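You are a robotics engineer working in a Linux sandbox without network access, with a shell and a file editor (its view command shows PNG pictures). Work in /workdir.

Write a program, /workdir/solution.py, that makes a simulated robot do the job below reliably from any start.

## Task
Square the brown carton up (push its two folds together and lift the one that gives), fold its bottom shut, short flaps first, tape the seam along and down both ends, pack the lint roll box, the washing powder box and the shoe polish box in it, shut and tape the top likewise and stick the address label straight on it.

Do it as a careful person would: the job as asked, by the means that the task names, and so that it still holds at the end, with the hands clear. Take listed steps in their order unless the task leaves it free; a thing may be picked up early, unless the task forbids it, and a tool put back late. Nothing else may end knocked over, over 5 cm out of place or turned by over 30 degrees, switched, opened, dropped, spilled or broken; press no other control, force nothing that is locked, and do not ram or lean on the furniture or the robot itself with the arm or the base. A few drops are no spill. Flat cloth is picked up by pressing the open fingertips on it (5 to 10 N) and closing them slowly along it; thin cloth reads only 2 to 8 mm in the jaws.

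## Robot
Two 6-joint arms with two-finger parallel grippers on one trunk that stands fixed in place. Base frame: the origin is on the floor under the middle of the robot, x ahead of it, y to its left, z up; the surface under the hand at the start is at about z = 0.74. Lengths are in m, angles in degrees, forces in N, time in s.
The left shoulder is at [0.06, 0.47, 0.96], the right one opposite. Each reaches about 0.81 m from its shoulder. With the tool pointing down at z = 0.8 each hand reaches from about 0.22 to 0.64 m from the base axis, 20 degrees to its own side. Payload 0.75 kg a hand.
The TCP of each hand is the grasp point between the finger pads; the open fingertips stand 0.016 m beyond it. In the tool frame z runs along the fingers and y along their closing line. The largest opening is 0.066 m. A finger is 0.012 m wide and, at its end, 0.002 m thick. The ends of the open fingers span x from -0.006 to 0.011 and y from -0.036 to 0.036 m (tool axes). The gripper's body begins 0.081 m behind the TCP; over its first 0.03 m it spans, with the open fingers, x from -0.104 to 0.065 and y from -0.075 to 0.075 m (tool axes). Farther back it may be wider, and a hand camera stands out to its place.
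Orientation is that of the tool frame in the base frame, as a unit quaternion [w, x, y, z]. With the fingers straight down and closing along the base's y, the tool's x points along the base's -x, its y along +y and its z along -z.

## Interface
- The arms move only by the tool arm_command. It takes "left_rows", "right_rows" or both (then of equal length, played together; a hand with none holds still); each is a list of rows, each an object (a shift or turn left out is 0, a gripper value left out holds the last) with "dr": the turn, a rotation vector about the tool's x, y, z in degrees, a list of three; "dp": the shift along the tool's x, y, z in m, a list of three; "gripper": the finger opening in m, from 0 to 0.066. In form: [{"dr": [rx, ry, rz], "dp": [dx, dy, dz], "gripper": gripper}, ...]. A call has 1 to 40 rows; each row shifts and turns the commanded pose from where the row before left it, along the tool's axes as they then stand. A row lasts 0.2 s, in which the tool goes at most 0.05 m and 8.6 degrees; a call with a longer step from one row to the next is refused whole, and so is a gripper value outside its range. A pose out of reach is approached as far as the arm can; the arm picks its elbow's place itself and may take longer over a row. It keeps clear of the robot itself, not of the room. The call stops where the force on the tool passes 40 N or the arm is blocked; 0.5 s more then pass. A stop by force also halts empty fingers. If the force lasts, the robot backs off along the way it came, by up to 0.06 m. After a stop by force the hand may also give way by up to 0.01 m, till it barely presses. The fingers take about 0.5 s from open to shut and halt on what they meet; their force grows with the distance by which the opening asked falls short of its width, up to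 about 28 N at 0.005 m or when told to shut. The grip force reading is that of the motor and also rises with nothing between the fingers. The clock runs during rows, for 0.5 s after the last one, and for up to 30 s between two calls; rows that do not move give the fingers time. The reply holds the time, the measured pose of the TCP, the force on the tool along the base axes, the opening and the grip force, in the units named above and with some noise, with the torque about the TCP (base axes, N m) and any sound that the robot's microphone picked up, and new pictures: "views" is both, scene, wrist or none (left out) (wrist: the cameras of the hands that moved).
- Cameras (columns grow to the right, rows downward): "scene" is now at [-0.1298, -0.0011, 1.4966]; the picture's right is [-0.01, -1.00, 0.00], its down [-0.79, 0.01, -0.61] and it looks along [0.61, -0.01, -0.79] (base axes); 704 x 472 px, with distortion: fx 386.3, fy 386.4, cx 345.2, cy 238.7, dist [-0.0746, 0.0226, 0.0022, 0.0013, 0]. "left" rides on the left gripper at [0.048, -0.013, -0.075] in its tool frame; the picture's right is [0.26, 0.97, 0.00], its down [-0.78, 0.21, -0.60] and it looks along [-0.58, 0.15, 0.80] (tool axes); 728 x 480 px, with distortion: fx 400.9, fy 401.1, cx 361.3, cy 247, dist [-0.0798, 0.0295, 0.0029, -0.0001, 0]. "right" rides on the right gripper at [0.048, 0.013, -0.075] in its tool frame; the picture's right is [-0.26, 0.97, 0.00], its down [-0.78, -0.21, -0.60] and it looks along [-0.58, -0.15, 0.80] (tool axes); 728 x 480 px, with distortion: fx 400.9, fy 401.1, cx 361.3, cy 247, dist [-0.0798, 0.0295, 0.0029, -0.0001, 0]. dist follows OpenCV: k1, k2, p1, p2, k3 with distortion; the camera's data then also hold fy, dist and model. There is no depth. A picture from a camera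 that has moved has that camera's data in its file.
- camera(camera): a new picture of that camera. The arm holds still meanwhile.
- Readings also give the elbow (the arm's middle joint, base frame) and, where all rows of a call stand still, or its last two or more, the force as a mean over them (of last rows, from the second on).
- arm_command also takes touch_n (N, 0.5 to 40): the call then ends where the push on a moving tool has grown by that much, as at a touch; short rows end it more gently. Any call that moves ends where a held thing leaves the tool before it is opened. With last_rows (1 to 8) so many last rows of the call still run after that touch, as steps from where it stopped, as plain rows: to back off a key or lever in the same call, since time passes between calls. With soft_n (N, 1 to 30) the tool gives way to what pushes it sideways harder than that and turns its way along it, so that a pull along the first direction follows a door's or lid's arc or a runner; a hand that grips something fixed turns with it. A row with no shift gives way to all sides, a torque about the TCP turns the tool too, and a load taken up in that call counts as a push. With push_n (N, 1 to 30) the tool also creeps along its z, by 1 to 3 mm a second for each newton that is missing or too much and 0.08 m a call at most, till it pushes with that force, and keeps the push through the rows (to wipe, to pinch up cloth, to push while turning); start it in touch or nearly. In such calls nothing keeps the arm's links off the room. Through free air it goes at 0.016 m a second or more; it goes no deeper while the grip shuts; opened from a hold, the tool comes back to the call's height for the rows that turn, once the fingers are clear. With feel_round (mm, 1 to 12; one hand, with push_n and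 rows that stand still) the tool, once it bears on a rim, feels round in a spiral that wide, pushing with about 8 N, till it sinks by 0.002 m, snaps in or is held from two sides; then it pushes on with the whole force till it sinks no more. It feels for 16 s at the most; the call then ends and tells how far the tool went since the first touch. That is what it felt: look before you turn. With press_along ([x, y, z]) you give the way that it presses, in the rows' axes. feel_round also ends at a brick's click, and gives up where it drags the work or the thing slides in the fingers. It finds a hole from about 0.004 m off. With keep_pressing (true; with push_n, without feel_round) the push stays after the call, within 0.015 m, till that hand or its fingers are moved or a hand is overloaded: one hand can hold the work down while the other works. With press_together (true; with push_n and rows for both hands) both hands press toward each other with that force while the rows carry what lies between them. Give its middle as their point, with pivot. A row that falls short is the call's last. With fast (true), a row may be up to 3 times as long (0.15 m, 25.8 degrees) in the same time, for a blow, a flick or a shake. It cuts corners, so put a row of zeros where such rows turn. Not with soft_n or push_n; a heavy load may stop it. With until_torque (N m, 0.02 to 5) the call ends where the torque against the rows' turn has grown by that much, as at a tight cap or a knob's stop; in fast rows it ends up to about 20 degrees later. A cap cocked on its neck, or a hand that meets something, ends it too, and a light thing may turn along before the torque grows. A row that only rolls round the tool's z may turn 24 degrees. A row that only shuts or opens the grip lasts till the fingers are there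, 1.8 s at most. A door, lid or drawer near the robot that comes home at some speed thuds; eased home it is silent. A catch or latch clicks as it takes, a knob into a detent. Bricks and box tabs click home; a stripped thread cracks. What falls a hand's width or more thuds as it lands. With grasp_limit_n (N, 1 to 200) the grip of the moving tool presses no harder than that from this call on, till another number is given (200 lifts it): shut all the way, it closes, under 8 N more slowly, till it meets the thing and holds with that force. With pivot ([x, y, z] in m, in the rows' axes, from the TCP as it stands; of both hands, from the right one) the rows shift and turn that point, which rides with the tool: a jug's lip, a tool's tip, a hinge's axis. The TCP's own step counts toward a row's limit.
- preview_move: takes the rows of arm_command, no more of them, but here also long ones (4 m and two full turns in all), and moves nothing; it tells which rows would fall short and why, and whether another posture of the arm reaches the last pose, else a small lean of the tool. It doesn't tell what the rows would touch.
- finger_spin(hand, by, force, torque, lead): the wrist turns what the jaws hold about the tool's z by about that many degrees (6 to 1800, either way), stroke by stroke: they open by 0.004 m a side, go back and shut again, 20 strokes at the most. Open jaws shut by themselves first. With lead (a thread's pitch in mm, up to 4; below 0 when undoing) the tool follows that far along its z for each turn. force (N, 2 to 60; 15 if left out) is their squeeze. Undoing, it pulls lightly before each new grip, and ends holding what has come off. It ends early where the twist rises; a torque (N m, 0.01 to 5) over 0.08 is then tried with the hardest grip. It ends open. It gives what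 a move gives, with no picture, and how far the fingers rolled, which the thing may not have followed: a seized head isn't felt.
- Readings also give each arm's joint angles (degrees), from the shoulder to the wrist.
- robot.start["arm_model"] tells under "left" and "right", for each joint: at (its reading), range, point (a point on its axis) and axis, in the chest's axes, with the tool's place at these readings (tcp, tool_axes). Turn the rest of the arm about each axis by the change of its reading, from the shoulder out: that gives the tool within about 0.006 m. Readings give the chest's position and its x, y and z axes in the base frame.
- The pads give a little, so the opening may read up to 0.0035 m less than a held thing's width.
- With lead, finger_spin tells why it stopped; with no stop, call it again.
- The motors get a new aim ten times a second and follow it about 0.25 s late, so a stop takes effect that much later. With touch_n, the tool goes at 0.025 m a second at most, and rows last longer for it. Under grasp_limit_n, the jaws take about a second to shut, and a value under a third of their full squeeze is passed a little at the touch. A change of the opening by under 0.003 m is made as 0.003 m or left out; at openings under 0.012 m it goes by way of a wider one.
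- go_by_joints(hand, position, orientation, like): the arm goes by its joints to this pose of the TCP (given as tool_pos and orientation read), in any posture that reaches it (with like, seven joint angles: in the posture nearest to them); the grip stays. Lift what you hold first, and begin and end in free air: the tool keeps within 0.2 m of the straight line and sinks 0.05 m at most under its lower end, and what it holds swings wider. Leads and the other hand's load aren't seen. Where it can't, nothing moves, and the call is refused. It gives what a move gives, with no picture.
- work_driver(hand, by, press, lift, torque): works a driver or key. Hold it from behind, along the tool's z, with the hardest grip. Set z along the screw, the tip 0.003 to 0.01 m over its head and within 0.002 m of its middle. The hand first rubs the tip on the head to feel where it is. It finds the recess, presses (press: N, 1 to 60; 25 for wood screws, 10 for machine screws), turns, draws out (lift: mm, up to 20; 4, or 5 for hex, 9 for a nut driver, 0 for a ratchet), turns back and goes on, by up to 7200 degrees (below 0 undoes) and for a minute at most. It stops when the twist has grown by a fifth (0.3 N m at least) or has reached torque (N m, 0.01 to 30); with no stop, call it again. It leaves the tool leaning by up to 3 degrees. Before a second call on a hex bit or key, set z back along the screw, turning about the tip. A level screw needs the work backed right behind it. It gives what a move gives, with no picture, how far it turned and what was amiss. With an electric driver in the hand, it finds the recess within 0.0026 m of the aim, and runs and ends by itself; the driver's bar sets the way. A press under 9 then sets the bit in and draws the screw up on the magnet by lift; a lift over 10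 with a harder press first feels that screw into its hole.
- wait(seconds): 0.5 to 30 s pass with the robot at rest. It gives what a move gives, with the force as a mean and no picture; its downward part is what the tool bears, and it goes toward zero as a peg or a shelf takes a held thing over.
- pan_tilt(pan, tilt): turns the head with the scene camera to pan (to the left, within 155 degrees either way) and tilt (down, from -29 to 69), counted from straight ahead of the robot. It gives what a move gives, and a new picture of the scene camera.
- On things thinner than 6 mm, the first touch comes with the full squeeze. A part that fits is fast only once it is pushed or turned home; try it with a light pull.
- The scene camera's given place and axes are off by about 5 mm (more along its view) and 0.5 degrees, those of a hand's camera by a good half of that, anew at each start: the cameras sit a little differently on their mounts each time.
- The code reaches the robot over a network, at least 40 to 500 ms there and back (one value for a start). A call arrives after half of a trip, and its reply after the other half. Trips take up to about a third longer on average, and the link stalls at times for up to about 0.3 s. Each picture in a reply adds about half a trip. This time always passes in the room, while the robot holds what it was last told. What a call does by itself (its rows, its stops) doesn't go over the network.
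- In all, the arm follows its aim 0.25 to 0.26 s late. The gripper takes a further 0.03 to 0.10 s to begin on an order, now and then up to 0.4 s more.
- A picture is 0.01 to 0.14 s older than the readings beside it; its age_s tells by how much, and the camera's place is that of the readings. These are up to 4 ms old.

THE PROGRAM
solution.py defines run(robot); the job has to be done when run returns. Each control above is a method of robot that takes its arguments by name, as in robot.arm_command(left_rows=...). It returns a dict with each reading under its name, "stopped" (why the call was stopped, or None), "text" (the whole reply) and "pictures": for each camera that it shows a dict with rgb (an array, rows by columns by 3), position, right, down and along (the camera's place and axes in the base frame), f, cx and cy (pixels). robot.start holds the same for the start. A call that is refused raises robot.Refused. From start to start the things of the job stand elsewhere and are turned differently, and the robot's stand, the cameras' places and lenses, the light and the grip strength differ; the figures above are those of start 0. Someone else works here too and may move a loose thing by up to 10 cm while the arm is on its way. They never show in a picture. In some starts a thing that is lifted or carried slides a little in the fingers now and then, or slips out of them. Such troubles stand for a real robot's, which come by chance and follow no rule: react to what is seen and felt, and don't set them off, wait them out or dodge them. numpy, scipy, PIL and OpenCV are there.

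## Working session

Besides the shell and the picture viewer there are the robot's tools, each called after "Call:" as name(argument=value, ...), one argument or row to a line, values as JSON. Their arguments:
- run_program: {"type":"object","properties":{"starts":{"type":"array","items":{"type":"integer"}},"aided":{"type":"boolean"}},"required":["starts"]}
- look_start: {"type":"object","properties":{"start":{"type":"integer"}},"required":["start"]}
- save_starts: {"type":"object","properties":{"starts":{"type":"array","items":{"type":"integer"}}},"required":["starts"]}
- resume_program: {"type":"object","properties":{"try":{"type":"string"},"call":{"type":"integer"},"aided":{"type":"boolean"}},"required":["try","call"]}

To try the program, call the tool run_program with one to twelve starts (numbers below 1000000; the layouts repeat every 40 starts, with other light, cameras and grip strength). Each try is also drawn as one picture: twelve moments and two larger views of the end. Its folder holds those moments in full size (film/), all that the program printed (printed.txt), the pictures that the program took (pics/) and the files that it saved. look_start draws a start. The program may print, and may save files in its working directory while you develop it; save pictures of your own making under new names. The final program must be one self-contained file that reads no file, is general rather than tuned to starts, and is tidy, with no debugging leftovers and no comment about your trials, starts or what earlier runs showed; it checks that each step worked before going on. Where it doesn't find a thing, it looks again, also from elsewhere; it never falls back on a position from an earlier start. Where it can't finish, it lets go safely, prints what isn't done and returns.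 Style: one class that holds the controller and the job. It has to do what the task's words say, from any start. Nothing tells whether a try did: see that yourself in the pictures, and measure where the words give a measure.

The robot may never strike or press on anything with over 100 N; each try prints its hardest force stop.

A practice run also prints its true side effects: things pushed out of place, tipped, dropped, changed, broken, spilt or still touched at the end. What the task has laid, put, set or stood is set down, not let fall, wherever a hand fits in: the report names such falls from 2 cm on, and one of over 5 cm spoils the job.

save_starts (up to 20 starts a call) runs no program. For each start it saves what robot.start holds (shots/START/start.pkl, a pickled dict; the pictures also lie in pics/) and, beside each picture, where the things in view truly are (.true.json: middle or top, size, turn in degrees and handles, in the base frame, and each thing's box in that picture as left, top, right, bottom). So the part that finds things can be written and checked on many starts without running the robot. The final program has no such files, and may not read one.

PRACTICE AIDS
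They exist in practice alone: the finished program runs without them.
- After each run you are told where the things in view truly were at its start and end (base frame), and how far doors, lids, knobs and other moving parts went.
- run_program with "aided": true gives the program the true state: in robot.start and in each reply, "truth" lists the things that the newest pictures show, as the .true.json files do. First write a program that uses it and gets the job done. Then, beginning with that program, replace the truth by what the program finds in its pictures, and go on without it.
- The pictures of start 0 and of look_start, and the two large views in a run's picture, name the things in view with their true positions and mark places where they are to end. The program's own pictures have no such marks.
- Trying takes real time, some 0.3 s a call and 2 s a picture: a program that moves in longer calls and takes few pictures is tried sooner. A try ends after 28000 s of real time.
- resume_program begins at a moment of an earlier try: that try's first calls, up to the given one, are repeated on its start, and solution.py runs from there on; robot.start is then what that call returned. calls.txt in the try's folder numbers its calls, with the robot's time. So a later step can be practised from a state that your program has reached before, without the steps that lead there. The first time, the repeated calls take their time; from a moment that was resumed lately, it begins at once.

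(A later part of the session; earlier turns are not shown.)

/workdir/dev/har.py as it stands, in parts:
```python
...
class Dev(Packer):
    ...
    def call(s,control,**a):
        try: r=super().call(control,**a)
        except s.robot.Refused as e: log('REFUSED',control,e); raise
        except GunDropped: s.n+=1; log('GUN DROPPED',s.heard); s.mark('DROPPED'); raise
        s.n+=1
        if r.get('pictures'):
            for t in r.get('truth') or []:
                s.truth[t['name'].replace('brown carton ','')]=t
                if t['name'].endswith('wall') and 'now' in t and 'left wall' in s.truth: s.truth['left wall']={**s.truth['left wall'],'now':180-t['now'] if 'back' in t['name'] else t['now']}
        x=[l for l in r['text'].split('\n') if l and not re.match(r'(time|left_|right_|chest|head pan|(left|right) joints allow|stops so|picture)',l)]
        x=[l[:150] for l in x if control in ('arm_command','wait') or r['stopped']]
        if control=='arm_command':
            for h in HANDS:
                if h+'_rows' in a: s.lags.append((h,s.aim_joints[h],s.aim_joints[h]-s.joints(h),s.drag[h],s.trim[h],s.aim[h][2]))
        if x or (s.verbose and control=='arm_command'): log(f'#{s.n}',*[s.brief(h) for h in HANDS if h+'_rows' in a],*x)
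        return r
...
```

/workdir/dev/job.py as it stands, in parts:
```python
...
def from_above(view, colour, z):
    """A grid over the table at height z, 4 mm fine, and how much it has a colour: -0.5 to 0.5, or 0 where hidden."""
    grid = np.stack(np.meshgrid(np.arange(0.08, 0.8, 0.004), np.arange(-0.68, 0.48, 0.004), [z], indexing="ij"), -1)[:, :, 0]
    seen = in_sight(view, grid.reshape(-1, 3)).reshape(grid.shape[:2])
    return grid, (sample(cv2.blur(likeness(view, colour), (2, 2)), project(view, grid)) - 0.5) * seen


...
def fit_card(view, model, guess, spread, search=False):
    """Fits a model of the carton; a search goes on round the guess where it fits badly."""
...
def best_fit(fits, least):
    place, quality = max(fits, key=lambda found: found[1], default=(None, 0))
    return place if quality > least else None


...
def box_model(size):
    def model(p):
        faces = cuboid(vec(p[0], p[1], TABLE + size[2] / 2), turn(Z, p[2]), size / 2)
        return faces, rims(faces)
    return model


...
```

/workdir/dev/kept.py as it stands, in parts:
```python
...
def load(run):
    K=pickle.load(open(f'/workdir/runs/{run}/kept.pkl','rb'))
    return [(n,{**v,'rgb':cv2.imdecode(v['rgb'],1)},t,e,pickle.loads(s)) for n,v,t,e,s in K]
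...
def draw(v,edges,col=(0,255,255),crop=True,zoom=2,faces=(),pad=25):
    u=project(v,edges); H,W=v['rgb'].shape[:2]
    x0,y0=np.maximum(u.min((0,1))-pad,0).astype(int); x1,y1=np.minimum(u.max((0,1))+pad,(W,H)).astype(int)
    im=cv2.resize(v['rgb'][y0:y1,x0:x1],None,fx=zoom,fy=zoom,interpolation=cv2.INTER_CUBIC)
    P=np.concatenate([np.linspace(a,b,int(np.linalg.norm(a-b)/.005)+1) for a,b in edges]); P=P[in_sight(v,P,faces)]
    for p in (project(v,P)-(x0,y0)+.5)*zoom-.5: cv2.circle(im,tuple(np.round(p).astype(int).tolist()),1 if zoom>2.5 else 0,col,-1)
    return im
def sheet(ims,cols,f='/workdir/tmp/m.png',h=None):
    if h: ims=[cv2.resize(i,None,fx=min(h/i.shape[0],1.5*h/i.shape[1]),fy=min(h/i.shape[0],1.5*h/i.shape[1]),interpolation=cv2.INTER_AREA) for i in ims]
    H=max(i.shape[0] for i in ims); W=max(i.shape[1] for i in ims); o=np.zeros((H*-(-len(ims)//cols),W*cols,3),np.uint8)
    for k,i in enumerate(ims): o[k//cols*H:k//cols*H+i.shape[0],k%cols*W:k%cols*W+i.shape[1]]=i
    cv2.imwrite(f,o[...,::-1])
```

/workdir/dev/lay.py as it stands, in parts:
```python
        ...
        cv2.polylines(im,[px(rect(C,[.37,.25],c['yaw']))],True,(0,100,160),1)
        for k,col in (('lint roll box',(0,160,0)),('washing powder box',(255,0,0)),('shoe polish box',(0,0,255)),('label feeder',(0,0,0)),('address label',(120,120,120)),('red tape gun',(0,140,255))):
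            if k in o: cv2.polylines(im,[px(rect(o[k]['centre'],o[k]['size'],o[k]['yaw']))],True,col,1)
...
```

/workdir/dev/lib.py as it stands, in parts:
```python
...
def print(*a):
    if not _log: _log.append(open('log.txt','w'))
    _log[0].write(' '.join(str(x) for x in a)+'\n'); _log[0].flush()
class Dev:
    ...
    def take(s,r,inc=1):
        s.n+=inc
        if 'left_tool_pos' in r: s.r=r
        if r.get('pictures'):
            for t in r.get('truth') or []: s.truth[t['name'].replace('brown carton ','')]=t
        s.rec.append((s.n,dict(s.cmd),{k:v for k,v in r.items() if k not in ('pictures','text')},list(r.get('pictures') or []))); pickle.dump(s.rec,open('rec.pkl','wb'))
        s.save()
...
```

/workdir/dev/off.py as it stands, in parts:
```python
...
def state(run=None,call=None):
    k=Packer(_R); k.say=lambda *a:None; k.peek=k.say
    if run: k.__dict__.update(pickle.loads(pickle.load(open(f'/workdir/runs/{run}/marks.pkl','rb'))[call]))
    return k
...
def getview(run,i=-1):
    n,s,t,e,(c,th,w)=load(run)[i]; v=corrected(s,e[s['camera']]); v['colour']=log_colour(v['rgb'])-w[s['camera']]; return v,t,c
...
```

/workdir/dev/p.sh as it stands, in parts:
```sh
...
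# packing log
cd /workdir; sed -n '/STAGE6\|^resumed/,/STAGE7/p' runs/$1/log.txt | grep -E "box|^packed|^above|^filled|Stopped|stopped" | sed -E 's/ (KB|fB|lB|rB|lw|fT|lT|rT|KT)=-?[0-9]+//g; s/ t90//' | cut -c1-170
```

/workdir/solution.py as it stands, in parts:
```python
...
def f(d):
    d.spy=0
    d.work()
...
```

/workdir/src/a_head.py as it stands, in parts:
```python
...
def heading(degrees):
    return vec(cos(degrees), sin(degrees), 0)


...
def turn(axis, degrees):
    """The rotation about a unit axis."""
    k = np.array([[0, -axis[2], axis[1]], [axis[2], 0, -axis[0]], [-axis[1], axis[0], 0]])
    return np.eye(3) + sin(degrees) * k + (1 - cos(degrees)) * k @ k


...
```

```bash
cd /workdir/dev && cat > f1.py <<'E'
from off import *
import time
for run,cs in (('152_start42',(214,)),('152_start50',(286,)),('152_start54',(294,)),('152_start51',(132,)),('152_start52',(148,)),('152_start49',(193,))):
    K=load(run)
    for c in cs:
        v,t,_=getview(run,[x[0] for x in K].index(c)); T=t['brown carton']; g=vec(*T['centre'][:2],T['yaw']+180); t0=time.time()
        F=[fit_card(v,tube_model,vec(*(g+(.008,-.015,4)),a),(0.02,0.02,8,10)) for a in (4,18,32,50,70,85,100)]
        print(run,g,t['left wall']['now'],[(int(f[0][3]),round(float(f[1]),2)) for f in F],best_fit(F,0),round(time.time()-t0,1))
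run='152_start54'; K=load(run); ims=[]
for i,x in enumerate(K):
    if x[1]['camera']=='right' and 110<x[0]<135:
        v,t,_=getview(run,i); name='washing powder box'; m,col,_=MODELS[name]; g=x[4][1][name]
        p,q=fit([v],m,g,(0.012,0.012,10),col); print(x[0],t[name]['centre'],g,p,q,[ (f[0],round(f[1],2)) for f in [fit([v],m,g+d,(0.012,0.012,10),col) for d in ((.008,0,0),(.016,0,0))]])
        ims.append(draw(v,m(p)[1],faces=m(p)[0],zoom=1.6,pad=40))
sheet(ims,3)
E
python f1.py
```

```text
152_start42 [ 0.356 -0.12  77.   ] 34.0 [(9, 0.18), (35, 0.31), (36, 0.31), (36, 0.31), (82, 0.06), (82, 0.07), (118, 0.03)] [ 0.3506 -0.1209 75.8947 36.9483] 0.8
152_start50 [ 0.339 -0.087 90.   ] 26.19999999999999 [(23, 0.28), (29, 0.29), (30, 0.29), (30, 0.29), (87, 0.06), (87, 0.08), (87, 0.06)] [ 0.3353 -0.0858 89.2509 30.3334] 0.8
152_start54 [ 0.363 -0.123 98.   ] 35.5 [(29, 0.25), (33, 0.27), (33, 0.27), (34, 0.27), (46, 0.1), (95, 0.09), (96, 0.05)] [ 0.3618 -0.119  98.4803 33.7691] 0.8
152_start51 [ 0.377 -0.01  80.   ] 96.6 [(9, 0.07), (9, 0.07), (12, 0.06), (75, 0.34), (78, 0.34), (78, 0.34), (90, 0.29)] [ 0.3719 -0.0107 79.5962 78.7176] 0.8
152_start52 [  0.366  -0.073 101.   ] 95.8 [(11, 0.11), (21, 0.11), (22, 0.11), (81, 0.28), (82, 0.3), (82, 0.3), (82, 0.29)] [  0.3658  -0.072  100.4892  82.6781] 0.8Traceback (most recent call last):
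  File "/workdir/dev/f1.py", line 6, in <module>
    v,t,_=getview(run,[x[0] for x in K].index(c)); T=t['brown carton']; g=vec(*T['centre'][:2],T['yaw']+180); t0=time.time()
                      ~~~~~~~~~~~~~~~~~~~~~~~^^^
ValueError: 193 is not in list
```

View /workdir/tmp/m.png

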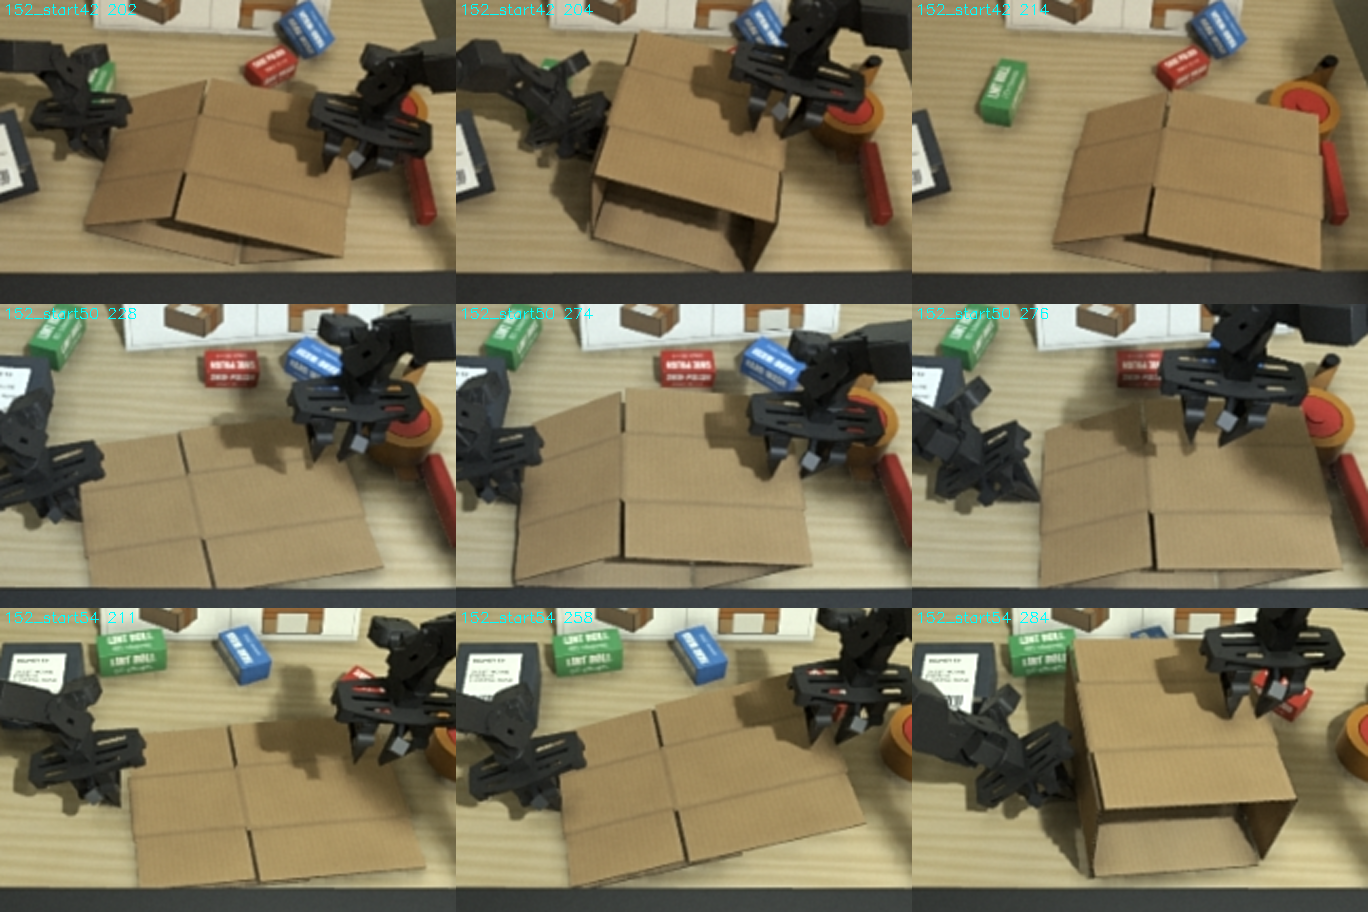

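```bash
cd /workdir/dev && sed -i "s/^for run,cs in .*/for run,cs in (('152_start49',(194,)),):/" f1.py && python f1.py
```

```text
152_start49 [ 0.326  0.013 86.   ] 2.0 [(-1, 0.26), (0, 0.25), (37, 0.11), (37, 0.11), (78, 0.07), (78, 0.08), (79, 0.07)] [ 0.3355  0.0139 87.912  -1.9317] 0.7
111 [0.528, -0.092, 0.76] [ 0.5215 -0.0868 89.1828] [ 0.5128 -0.0952 89.591 ] 0.35254102810430443 [(array([ 0.5276, -0.0952, 90.8565]), np.float64(0.57)), (array([ 0.5276, -0.0952, 90.9294]), np.float64(0.57))]
124 [0.528, -0.092, 0.76] [ 0.5128 -0.0952 89.591 ] [ 0.5124 -0.0947 90.3909] 0.35110759624593885 [(array([ 0.5277, -0.0947, 90.5704]), np.float64(0.53)), (array([ 0.5276, -0.0947, 90.3799]), np.float64(0.53))]
129 [0.528, -0.092, 0.76] [ 0.5124 -0.0947 90.3909] [ 0.5114 -0.0955 90.9815] 0.3716725014367758 [(array([ 0.5269, -0.0953, 90.3831]), np.float64(0.59)), (array([ 0.527 , -0.0953, 90.3965]), np.float64(0.59))]
```

```bash
cd /workdir && for s in 51 53 72; do echo "=== $s"; sed -n '/STAGE5/,$p' runs/152_start$s/log.txt | grep -v -E "^stayed|^carton|^pinch" | awk '!/ T / || /box/' | sed -E 's/ (KB|fB|lB|rB|lw|fT|lT|rT|KT)=-?[0-9]+//g; s/ t90//; s/([0-9]\.[0-9]{3})[0-9]+/\1/g' | cut -c1-200; done; echo === 52; tail -22 runs/152_start52/log.txt | grep -v lead | cut -c1-220
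```

```text
=== 51
== mark 314 STAGE5 t=586
refine lint roll box [ 0.625  0.101 43.038] [0.016 0.018 1.619] 0.322
refine lint roll box [ 0.627  0.103 43.179] [0.002 0.002 0.141] 0.337
refine lint roll box [ 0.634  0.11  43.588] [0.007 0.007 0.409] 0.227
refine lint roll box [ 0.634  0.11  43.896] [0.007 0.007 0.717] 0.231
refine lint roll box [ 0.626  0.103 43.237] [0.016 0.019 2.28 ] 0.340
refine lint roll box [ 0.63   0.106 43.058] [ 0.004  0.004 -0.179] 0.351
refine lint roll box [ 0.63   0.106 44.414] [-0.    -0.     1.356] 0.210
refine lint roll box [ 0.624  0.1   44.035] [-0.006 -0.006  0.978] 0.251
refine lint roll box [ 0.63   0.106 44.075] [0.006 0.006 0.04 ] 0.238
refine lint roll box [ 0.637  0.113 43.541] [ 0.013  0.013 -0.494] 0.257
== mark 348 fetched t=659
== mark 362 across t=687
== mark 384 STAGE6 t=736
== mark 404 splayed t=778
refine washing powder box [ 0.5    0.275 -2.324] [-0.006  0.001 -0.611] 0.806
== mark 412 held t=791
above [ 0.001 -0.001 -0.001]
#425 T box:[0.367, 0.052, 0.767] y-91 t0 carton:[0.423, 0.009, 0.792] y-90
packed [  0.368   0.052 179.308] [  0.362   0.046 179.387]
#446 T box:[0.371, 0.089, 0.767] y-88 t0 carton:[0.425, 0.006, 0.792] y-90
packed [  0.388   0.084 253.915] [  0.385   0.085 271.207]
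filled 0.058 0.084
== mark 454 pack t=861
refine shoe polish box [ 0.594 -0.14  57.108] [0. 0. 0.] 0.714
== mark 469 held t=884
above [ 0.002 -0.    -0.001]
#483 T box:[0.377, 0.032, 0.763] y-91 t5 carton:[0.427, 0.02, 0.792] y-89
packed [  0.38    0.024 179.741] [  0.37    0.026 177.568]
#499 T box:[0.379, 0.049, 0.765] y-89 t9 carton:[0.429, 0.019, 0.792] y-89
packed [  0.38    0.048 179.368] [  0.376   0.042 180.484]
filled 0.009 0.029
== mark 507 pack t=949
Stopped: the boxes can't be packed. Not done: pack the boxes, fold the top, tape the top, stick the label on
pack < fill < work
== mark 507 FAILED t=949
=== 53
== mark 301 STAGE5 t=673
refine lint roll box [ 0.588  0.094 96.715] [-0.003  0.003  0.299] 0.445
slid lint roll box [ 0.591  0.09  96.416] [ 0.602  0.129 96.416]
refine lint roll box [ 0.601  0.124 97.073] [-0.    -0.005  0.656] 0.436
refine lint roll box [ 0.602  0.125 97.159] [0.001 0.001 0.086] 0.546
carried lint roll box [  0.635   0.3   133.471]
refine lint roll box [  0.637   0.299 133.823] [ 0.002 -0.001  0.352] 0.534
refine washing powder box [  0.559  -0.049 158.185] [-0.    -0.002 -2.201] 0.282
slid washing powder box [  0.559  -0.046 160.386] [  0.509   0.04  160.386]
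refine washing powder box [  0.509   0.034 156.312] [-0.001 -0.006 -4.073] 0.349
refine washing powder box [  0.503   0.035 157.077] [-0.006  0.001  0.765] 0.557
carried washing powder box [  0.35    0.2   149.932]
refine washing powder box [  0.351   0.199 150.951] [ 0.001 -0.001  1.019] 0.556
== mark 369 fetched t=815
== mark 381 across t=846
== mark 424 STAGE6 t=941
== mark 448 splayed t=994
refine lint roll box [  0.639   0.299 134.236] [ 0.002 -0.     0.413] 0.623
== mark 457 held t=1012
above [ 0.001 -0.002 -0.001]
#470 T box:[0.36, 0.041, 0.771] y-91 t0 carton:[0.417, -0.002, 0.792] y-90
packed [  0.368   0.044 179.529] [  0.356   0.038 180.207]
#491 T box:[0.365, 0.081, 0.771] y-91 t0 carton:[0.42, -0.006, 0.792] y-90
Stopped: the lint roll box doesn't lie flat in the carton. Not done: pack the boxes, fold the top, tape the top, stick the label on
close_ranks < pack_box < advance < pack < fill < work
== mark 499 FAILED t=1096
=== 72
== mark 369 STAGE5 t=745
== mark 369 fetched t=745
== mark 381 across t=774
== mark 427 STAGE6 t=865
== mark 447 splayed t=909
refine washing powder box [ 0.627 -0.19  19.613] [-0.002  0.     0.326] 0.527
== mark 462 held t=936
above [-0.001 -0.003 -0.004]
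#475 T box:[0.345, -0.002, 0.767] y-92 t0 carton:[0.401, -0.048, 0.792] y-92
refine washing powder box [ 0.655 -0.226 22.833] [ 0.027 -0.036  3.22 ] 0.060
== mark 483 pack t=971
refine lint roll box [  0.627  -0.075 140.502] [-0.002  0.002 -1.071] 0.318
slid lint roll box [  0.629  -0.077 141.573] [  0.53   -0.176 141.573]
refine lint roll box [  0.529  -0.174 140.967] [-0.     0.002 -0.606] 0.363
== mark 499 pack t=1002
refine lint roll box [  0.532  -0.171 141.137] [0.003 0.004 0.17 ] 0.542
== mark 507 held t=1015
above [0.009 0.002 0.009]
#521 T box:[0.343, -0.071, 0.77] y91 t82 carton:[0.403, -0.038, 0.792] y-91
packed [  0.352  -0.068 179.013] [  0.34   -0.066 178.199]
#536 l [0.336 0.087 0.812] e[-8 -7  2] F[0 2 0] w0.000 q[ 37  28 116 -97 -40 -16] r [ 0.358 -0.035  0.772] e[-16  53  -5] F[-1  0  1] w0.045 q[ 53  40  84   8  44 -43] stopped in row 24 (right hand): 
#538 T box:[0.35, -0.011, 0.777] y91 t38 carton:[0.408, -0.035, 0.792] y-91
packed [  0.352  -0.02  178.428] [  0.351  -0.014 171.648]
#578 l [0.351 0.087 0.812] e[-28 -20   2] F[-1  2  1] w0.000 q[ 37  28 115 -96 -39 -15] r [ 0.359 -0.041  0.764] e[-23  47   4] F[-3 -3  5] w0.045 q[ 52  38  91  15  36 -50] stopped in row 19 (right h
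#580 T box:[0.355, -0.024, 0.769] y91 t5 carton:[0.41, -0.046, 0.792] y-93
packed [  0.352  -0.024 191.798] [  0.355  -0.023 181.118]
#597 l [0.364 0.09  0.811] e[-23 -18   3] F[-2  1  0] w0.000 q[  35   30  111 -103  -43  -12] r [ 0.368 -0.02   0.767] e[-16  31   1] F[-3 -3  5] w0.045 q[ 52  40  87  17  35 -48] stopped in row 20 (r
#599 T box:[0.367, -0.016, 0.769] y89 t6 carton:[0.421, -0.041, 0.792] y-93
packed [  0.368  -0.012 176.436] [  0.368  -0.021 177.82 ]
filled -0.003 0.017
== mark 607 pack t=1205
refine shoe polish box [  0.646  -0.294 118.991] [ 0.006  0.006 -1.009] 0.588
refine shoe polish box [  0.646  -0.294 119.043] [ 0.    -0.     0.051] 0.594
== mark 614 pack t=1224
refine shoe polish box [  0.641  -0.297 119.224] [-0.005 -0.003  0.182] 0.449
slid shoe polish box [  0.646  -0.294 119.043] [  0.611  -0.274 119.043]
refine shoe polish box [  0.612  -0.276 119.623] [ 0.001 -0.001  0.58 ] 0.432
== mark 628 pack t=1253
refine shoe polish box [  0.618  -0.273 119.327] [ 0.005  0.003 -0.296] 0.558
== mark 636 held t=1274
above [ 0.001 -0.006 -0.002]
#651 T box:[0.364, -0.08, 0.765] y86 t0 carton:[0.422, -0.035, 0.792] y-93
packed [  0.368  -0.08  176.255] [  0.366  -0.075 173.211]
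#695 T box:[0.346, -0.07, 0.764] y88 t5 carton:[0.401, -0.048, 0.792] y-91
packed [  0.344  -0.068 179.509] [  0.345  -0.069 178.496]
filled -0.048 -0.023
== mark 703 pack t=1389
Stopped: the boxes can't be packed. Not done: pack the boxes, fold the top, tape the top, stick the label on
pack < fill < work
== mark 703 FAILED t=1389
=== 52
#280 r [ 0.535 -0.216  1.11 ] e[0 2 3] F[7 1 7] w0.022 q[ 16  20  58  31  80 -27] heard: rip
#281 r [ 0.495 -0.183  1.109] e[0 3 4] F[7 0 9] w0.022 q[ 22  14  68  29  74 -24] heard: rip
== mark 281 half t=593
#288 r [ 0.302 -0.02   1.122] e[-1  1  6] F[ 0 -7  0] w0.022 q[ 77  14  69 -39  77  19] heard: rip, rip, rip, rip
== mark 288 edge t=616
#289 r [0.226 0.041 1.089] e[-1  2  5] F[ 1 -8 -2] w0.022 q[ 92  30  56 -57  90  24] heard: rip, rip, rip
#294 r [0.162 0.078 1.022] e[8 1 5] F[-10  18  -5] w0.024 q[101  49  49 -74  99  24] heard: rip
#295 r [0.163 0.079 0.997] e[ 7  0 -4] F[-6  5 -1] w0.024 q[101  49  52 -74  97  28] heard: rip
#297 r [ 0.548 -0.264  1.155] e[0 4 3] F[-7 -2 -8] w0.022 q[ 13  12  64  27  71 -36] heard: snap
GUN DROPPED ['heard: snap']
== mark 302 DROPPED t=658
Stopped: the tape gun has slipped from the hand. Not done: tape the bottom, turn it over, pack the boxes, fold the top, tape the top, stick the label on
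call < call < play < move < go < put_gun_back < tape < work
== mark 302 FAILED t=658
```

```bash
cd /workdir/dev && cat > f1.py <<'E'
from off import *
ims=[]
for run,cs in (('152_start51',(430,454,488,507)),('152_start53',(475,499)),('149_start48',(470,492,545,563,640,680))):
    K=load(run); k=state(run,cs[-1])
    for c in cs:
        i=min((j for j,x in enumerate(K) if x[1]['camera']=='scene'),key=lambda j:abs(K[j][0]-c)); v,t,k.carton=getview(run,i); o=[]
        for name,(colour,size) in GOODS.items():
            T=(vec(*t[name]['centre'])-k.carton[:3])@turn(Z,k.carton[2])
            grid,like=from_above(v,colour,TABLE+FLOOR+size[2]); s,u,_=np.moveaxis((grid-k.carton[:3])@turn(Z,k.carton[2]),-1,0)
            m=(like>0)&(abs(s)<LONG)&(abs(u)<SHORT)
            o.append(f"{name[:4]} {T[0]*1000:.0f}"*int(abs(T[1])<.07 and abs(T[0])<.11)+f" n{m.sum()}"+(f" {np.median(s[m])*1000:.0f} {np.mean(np.percentile(s[m],(8,92)))*1000:.0f}" if m.any() else ''))
        print(run,K[i][0],' | '.join(o))
        ims.append(cv2.resize(v['rgb'][170:290,280:410],None,fx=2,fy=2,interpolation=cv2.INTER_CUBIC))
sheet(ims,4)
E
python f1.py
```

```text
152_start51 429  n0 | wash 50 n136 42 44 |  n0
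152_start51 454  n0 | wash 87 n136 74 80 |  n0
152_start51 487  n0 | wash 102 n115 89 93 | shoe 32 n125 21 25
152_start51 507  n0 | wash 87 n139 75 81 | shoe 36 n125 27 29
152_start53 474 lint 43 n188 42 42 |  n0 |  n1 -86 -86
152_start53 499 lint 82 n180 81 81 |  n0 |  n1 -103 -103
149_start48 468 lint 44 n200 40 40 |  n0 |  n1 -92 -92
149_start48 494 lint 86 n181 79 80 |  n0 |  n5 -105 -104
149_start48 543 lint 100 n163 91 93 | wash 31 n149 27 25 |  n1 -89 -89
149_start48 565 lint 86 n178 81 81 | wash 37 n148 37 33 |  n3 -106 -108
149_start48 638 lint 99 n163 93 93 | wash 50 n149 49 45 | shoe -18 n127 -19 -21
149_start48 680 lint 88 n159 84 85 | wash 38 n143 37 35 | shoe -10 n115 -11 -15
```

View /workdir/tmp/m.png

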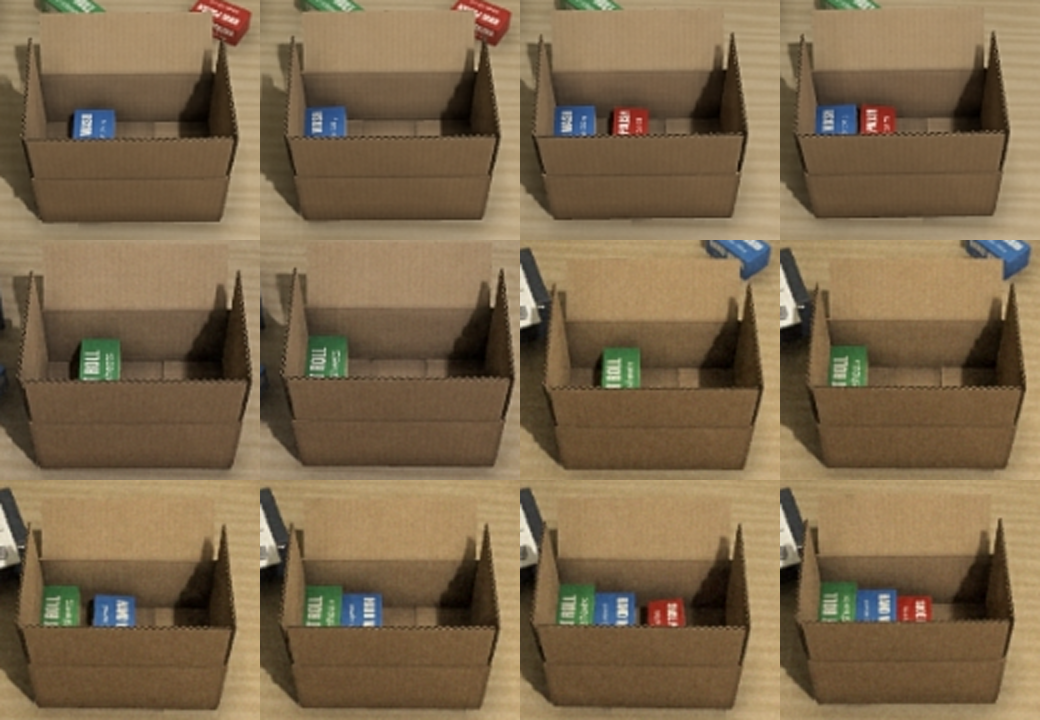

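```bash
cd /workdir && grep -E "gun|least" runs/152_start52/log.txt | cut -c1-200; sed -n 297,304p runs/152_start52/calls.txt; grep -h "^gun" runs/15*/log.txt runs/142*/log.txt | cut -c1-60; cd dev; cat > f1.py <<'E'
from off import *
for run in ('152_start42','152_start50','152_start51','152_start53','152_start54','149_start48'):
    K=load(run)
    for i,x in enumerate(K):
        if x[0]<87 or x[1]['camera']=='scene': continue
        v,t,_=getview(run,i); th=x[4][1]; names=[n for n in GOODS if n in th]
        if not names: continue
        tip=v['place']+v['axes'][:,2]*.15; name=min(names,key=lambda n:np.linalg.norm(th[n][:2]-tip[:2])); g=th[name]
        if np.linalg.norm(g[:2]-tip[:2])>.13: continue
        col,size=GOODS[name]; o=[]
        for lie in ([0,1,2],[0,2,1],[1,2,0]):
            p,q=max((fit([v],box_model(size[lie]),g+d+(0,0,a),(0.012,0.012,10),col) for d in (NONE,*(0.012*heading(k) for k in (0,90,180,270))) for a in ((0,90) if lie[0] else (0,))),key=lambda f:f[1])
            o.append(f"{((p-t[name]['centre'])[:2]*1000).round().astype(int)} {q:.2f}")
        print(run[-2:],x[0],name[:4],t[name].get('tilt'),*o)
E
OMP_NUM_THREADS=1 python f1.py
```

```text
err gun 3,-1,-1 labe 0,-1,-0 flat -2,-5,0 lint -0,-1,1 wash -0,1,-2 shoe 1,-1,-0
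least swing 31
refine gun [ 0.489 -0.349 -6.952] [ 0.    -0.001  0.157] 0.49923799288422893
gun [35.478  1.937  0.245 -0.009 -0.003] 0.467163754436338
#272 T gun sw 34.2 play 0.1 grip [-0.007  0.    -0.005] roller s,t,z [-0.16   0.002  0.041] lean 15 C [ 0.385 -0.108] -40.0 90 w0.0218 N31 F6.2,-7.9 e [ 1 -2 -1]
Stopped: the tape gun has slipped from the hand. Not done: tape the bottom, turn it over, pack the boxes, fold the top, tape the top, stick the label on
call < call < play < move < go < put_gun_back < tape < work
297 641.0 s arm_command
298 644.1 s arm_command
299 648.5 s arm_command
300 653.2 s arm_command
301 654.3 s go_by_joints
302 658.2 s arm_command
303 659.9 s arm_command
304 661.0 s arm_command
gun [36.101  0.024 -1.437 -0.01  -0.   ] 0.39602476017312466
gun [35.478  1.937  0.245 -0.009 -0.003] 0.467163754436338
gun [34.888 -0.144 -0.115 -0.013 -0.005] 0.4599558467699149
gun [32.985 -1.11   0.191 -0.014 -0.006] 0.4580473737402411
gun [34.416 -2.517 -2.744 -0.014 -0.006] 0.4338014429215418
gun [34.334 -1.89  -1.89  -0.011 -0.006] 0.4504040304596581
gun [29.873 -1.145 -1.275 -0.013  0.003] 0.25829032380475414
gun [35.128  3.933 -2.889 -0.013 -0.006] 0.10453286809148887
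gun [34.495  0.37   1.411 -0.009 -0.003] 0.35283513116368403
gun [34.265  3.288 -0.697 -0.009 -0.001] 0.48192226452346276
gun [34.36  -0.071  0.303 -0.011 -0.003] 0.45674695491316836
gun [34.37   1.36  -0.825 -0.01  -0.004] 0.4838699606657762
gun [35.55   0.24   0.213 -0.013 -0.006] 0.4829048412816448
gun [32.684 -1.141  0.292 -0.019 -0.007] 0.4541547820681352
42 89 shoe 0 [-3 -6] 0.55 [  2 -11] 0.48 [ -4 -25] 0.28
42 103 shoe 0 [-31 -60] 0.11 [-27 -66] 0.11 [-32 -85] 0.11
42 111 shoe 0 [-7 -1] 0.33 [-5 -4] 0.28 [-17   6] 0.13
42 124 shoe 0 [-6 -2] 0.34 [-5 -4] 0.27 [-11  -7] 0.15
42 169 wash 0 [-10   2] 0.52 [-24   1] 0.47 [-42  -2] 0.23
42 182 wash 39 [-17 -14] 0.34 [-19  -9] 0.35 [-17 -11] 0.27
42 191 lint 0 [-6 14] 0.09 [-6 14] 0.09 [-2 -1] 0.00
42 270 lint 0 [-2 -1] 0.00 [-2 -1] 0.00 [-2 -1] 0.00
50 89 wash 0 [ 4 -1] 0.61 [14  1] 0.55 [ 24 -10] 0.37
50 102 wash 0 [ 0 -2] 0.55 [ -5 -11] 0.51 [-16 -19] 0.33
50 109 lint 0 [ 73 -24] 0.10 [ 73 -24] 0.10 [62 -4] 0.06
50 110 lint 0 [ 72 -24] 0.11 [ 72 -24] 0.11 [61 -4] 0.07
50 117 lint 0 [-3  0] 0.53 [-3  0] 0.53 [-24  13] 0.11
50 125 lint 0 [-3 -3] 0.55 [-3 -3] 0.55 [-11   9] 0.09
51 89 shoe 0 [ -9 -10] 0.68 [-18 -15] 0.46 [-2  0] 0.29
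51 98 shoe 0 [ -8 -10] 0.56 [-18 -19] 0.54 [-13 -25] 0.18
51 110 wash 0 [ 1 -6] 0.29 [ 1 -1] 0.21 [-22  -5] 0.26
51 314 shoe 0 [-5 -8] 0.39 [-8 -5] 0.22 [-16 -26] 0.24
51 318 lint 0 [ -8 -12] 0.34 [ -8 -12] 0.34 [ 11 -19] 0.09
51 319 lint 0 [17 12] 0.34 [17 12] 0.34 [10 16] 0.17
51 326 lint 0 [9 5] 0.24 [9 5] 0.24 [36 17] 0.15
51 327 lint 0 [34 29] 0.25 [34 29] 0.25 [34 20] 0.12
51 333 lint 0 [16 12] 0.34 [16 12] 0.34 [  5 -26] 0.10
51 334 lint 0 [20 15] 0.35 [20 15] 0.35 [30 15] 0.16
51 339 lint 0 [35 29] 0.25 [35 29] 0.25 [22 35] 0.10
51 340 lint 0 [14  9] 0.25 [14  9] 0.25 [22 33] 0.11
51 345 lint 0 [27 22] 0.27 [27 22] 0.27 [18 29] 0.12
51 346 lint 0 [34 28] 0.26 [34 28] 0.26 [39 13] 0.15
51 408 wash 0 [ 0 -7] 0.81 [-10  -5] 0.47 [-16  -2] 0.23
51 458 shoe 0 [ -9 -10] 0.71 [-16 -15] 0.43 [-18 -27] 0.28
53 89 shoe 0 [ 0 -2] 0.74 [ 4 -8] 0.55 [ -3 -21] 0.37
53 102 shoe 0 [-2 -2] 0.65 [-6 -9] 0.50 [-10 -17] 0.26
53 301 shoe 0 [ 0 -1] 0.83 [ 0 -7] 0.44 [ 1 -9] 0.59
53 305 lint 0 [-5  4] 0.45 [-5  4] 0.45 [ 14 -18] 0.11
53 314 lint 0 [-5  3] 0.44 [-5  3] 0.44 [ 12 -17] 0.11
53 321 lint 0 [-4  4] 0.55 [-4  4] 0.55 [  1 -12] 0.11
53 337 lint 0 [-5  1] 0.53 [-5  1] 0.53 [11 -1] 0.09
53 342 wash 0 [ 0 -1] 0.28 [-13  -1] 0.23 [-21   6] 0.20
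53 348 wash 0 [ 0 -2] 0.35 [-15  -1] 0.27 [-19   7] 0.36
53 354 wash 0 [-6 -1] 0.56 [-19   6] 0.50 [22  2] 0.17
53 367 wash 0 [-5  0] 0.56 [-18   9] 0.50 [-33   3] 0.15
53 452 lint 0 [-3  1] 0.62 [-3  1] 0.62 [ 11 -12] 0.15
54 89 shoe 0 [ 1 -1] 0.58 [ 6 -7] 0.51 [ -6 -17] 0.28
54 104 shoe 0 [-3 -1] 0.54 [-7 -8] 0.52 [-23 -10] 0.34
54 111 wash 0 [ 0 -3] 0.57 [  1 -17] 0.47 [-4  8] 0.17
54 124 wash 0 [ 0 -3] 0.53 [  2 -15] 0.48 [-16 -25] 0.33
54 129 wash 0 [-1 -3] 0.59 [ -2 -18] 0.47 [2 5] 0.27
54 139 wash 0 [ 1 -2] 0.64 [ -4 -14] 0.61 [-18 -25] 0.35
54 144 wash 0 [-1 -3] 0.59 [ -1 -18] 0.47 [-5  2] 0.29
54 155 wash 0 [-1 -3] 0.58 [ -3 -15] 0.40 [-16 -27] 0.34
54 160 wash 0 [-1 -4] 0.60 [  0 -18] 0.44 [-4  0] 0.18
54 174 wash 0 [ 0 -3] 0.54 [ -2 -15] 0.40 [-14 -27] 0.34
54 180 wash 0 [ 0 -3] 0.58 [  2 -17] 0.50 [-1  8] 0.15
54 190 wash 0 [-8  1] 0.46 [-24  -4] 0.45 [-13  -8] 0.12
54 248 shoe 0 [ -8 -18] 0.10 [-1 -5] 0.10 [ 4 -6] 0.12
54 272 shoe 0 [-7  0] 0.19 [-10 -10] 0.16 [17  8] 0.07
48 443 lint 0 [ 4 -3] 0.78 [ 4 -3] 0.78 [-4 12] 0.15
48 498 wash 0 [-2 -7] 0.59 [-12 -17] 0.46 [-22  -7] 0.18
48 512 wash 0 [-2 -8] 0.58 [ -9 -22] 0.55 [-11 -25] 0.12
48 517 wash 0 [-1 -7] 0.59 [ -5 -17] 0.52 [-23 -13] 0.29
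48 569 shoe 0 [-1 -7] 0.35 [-1 -7] 0.32 [-10   8] 0.25
48 581 shoe 0 [-44  -5] 0.09 [-40 -13] 0.11 [-52  11] 0.13
48 589 shoe 0 [-1 -7] 0.30 [-5  1] 0.38 [-9  8] 0.24
48 602 shoe 0 [-3 -4] 0.29 [-4  3] 0.34 [ 11 -23] 0.14
48 609 shoe 0 [ 0 -2] 0.60 [-6  4] 0.56 [-11  15] 0.32
```

```bash
cd /workdir; ls; ls src dev; wc src/*.py; ls runs | tail -15; df -h . | tail -1
```

```text
dev
pics
runs
shots
solution.py
src
start0
tmp
dev:
__pycache__
ba.py
base0.py
boxes.py
build.sh
cam.py
col.py
col2.py
crop.py
dd.py
dry.py
ed.py
err.py
f1.py
film.py
final.py
fit.py
fric.py
full.sh
g.sh
har.py
hgrid.py
job.py
kept.py
kin.py
l.sh
lab.py
lags.py
lay.py
lay2.py
lib.py
logs.sh
mont.py
off.py
p.sh
pick.py
pics.py
plan40.py
q.py
show.sh
show2.sh
sq.py
sum.sh
t.sh
t40.py
topview.py
tp.py
x.sh

src:
a_head.py
b_see.py
c_things.py
d_ctrl.py
e_look.py
f_boxes.py
g_square.py
h_flaps.py
i_tape.py
j_pack.py
k_label.py
l_job.py
   358   2163  16099 src/a_head.py
   191   1362  10334 src/b_see.py
   127   1080   7097 src/c_things.py
   304   1832  16512 src/d_ctrl.py
    82    455   4080 src/e_look.py
   172   1226  10362 src/f_boxes.py
   169   1112   9990 src/g_square.py
   195   1192  10411 src/h_flaps.py
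   217   1338  11485 src/i_tape.py
   238   1572  13637 src/j_pack.py
    97    613   5392 src/k_label.py
    50    162   2002 src/l_job.py
  2200  14107 117401 total
145_start48
146_start48
147_start48
148_start48
149_start48
150_start45
151_start45
152_start42
152_start49
152_start50
152_start51
152_start52
152_start53
152_start54
152_start72
/dev/vda        252G  3.1G   79G   4% /
```

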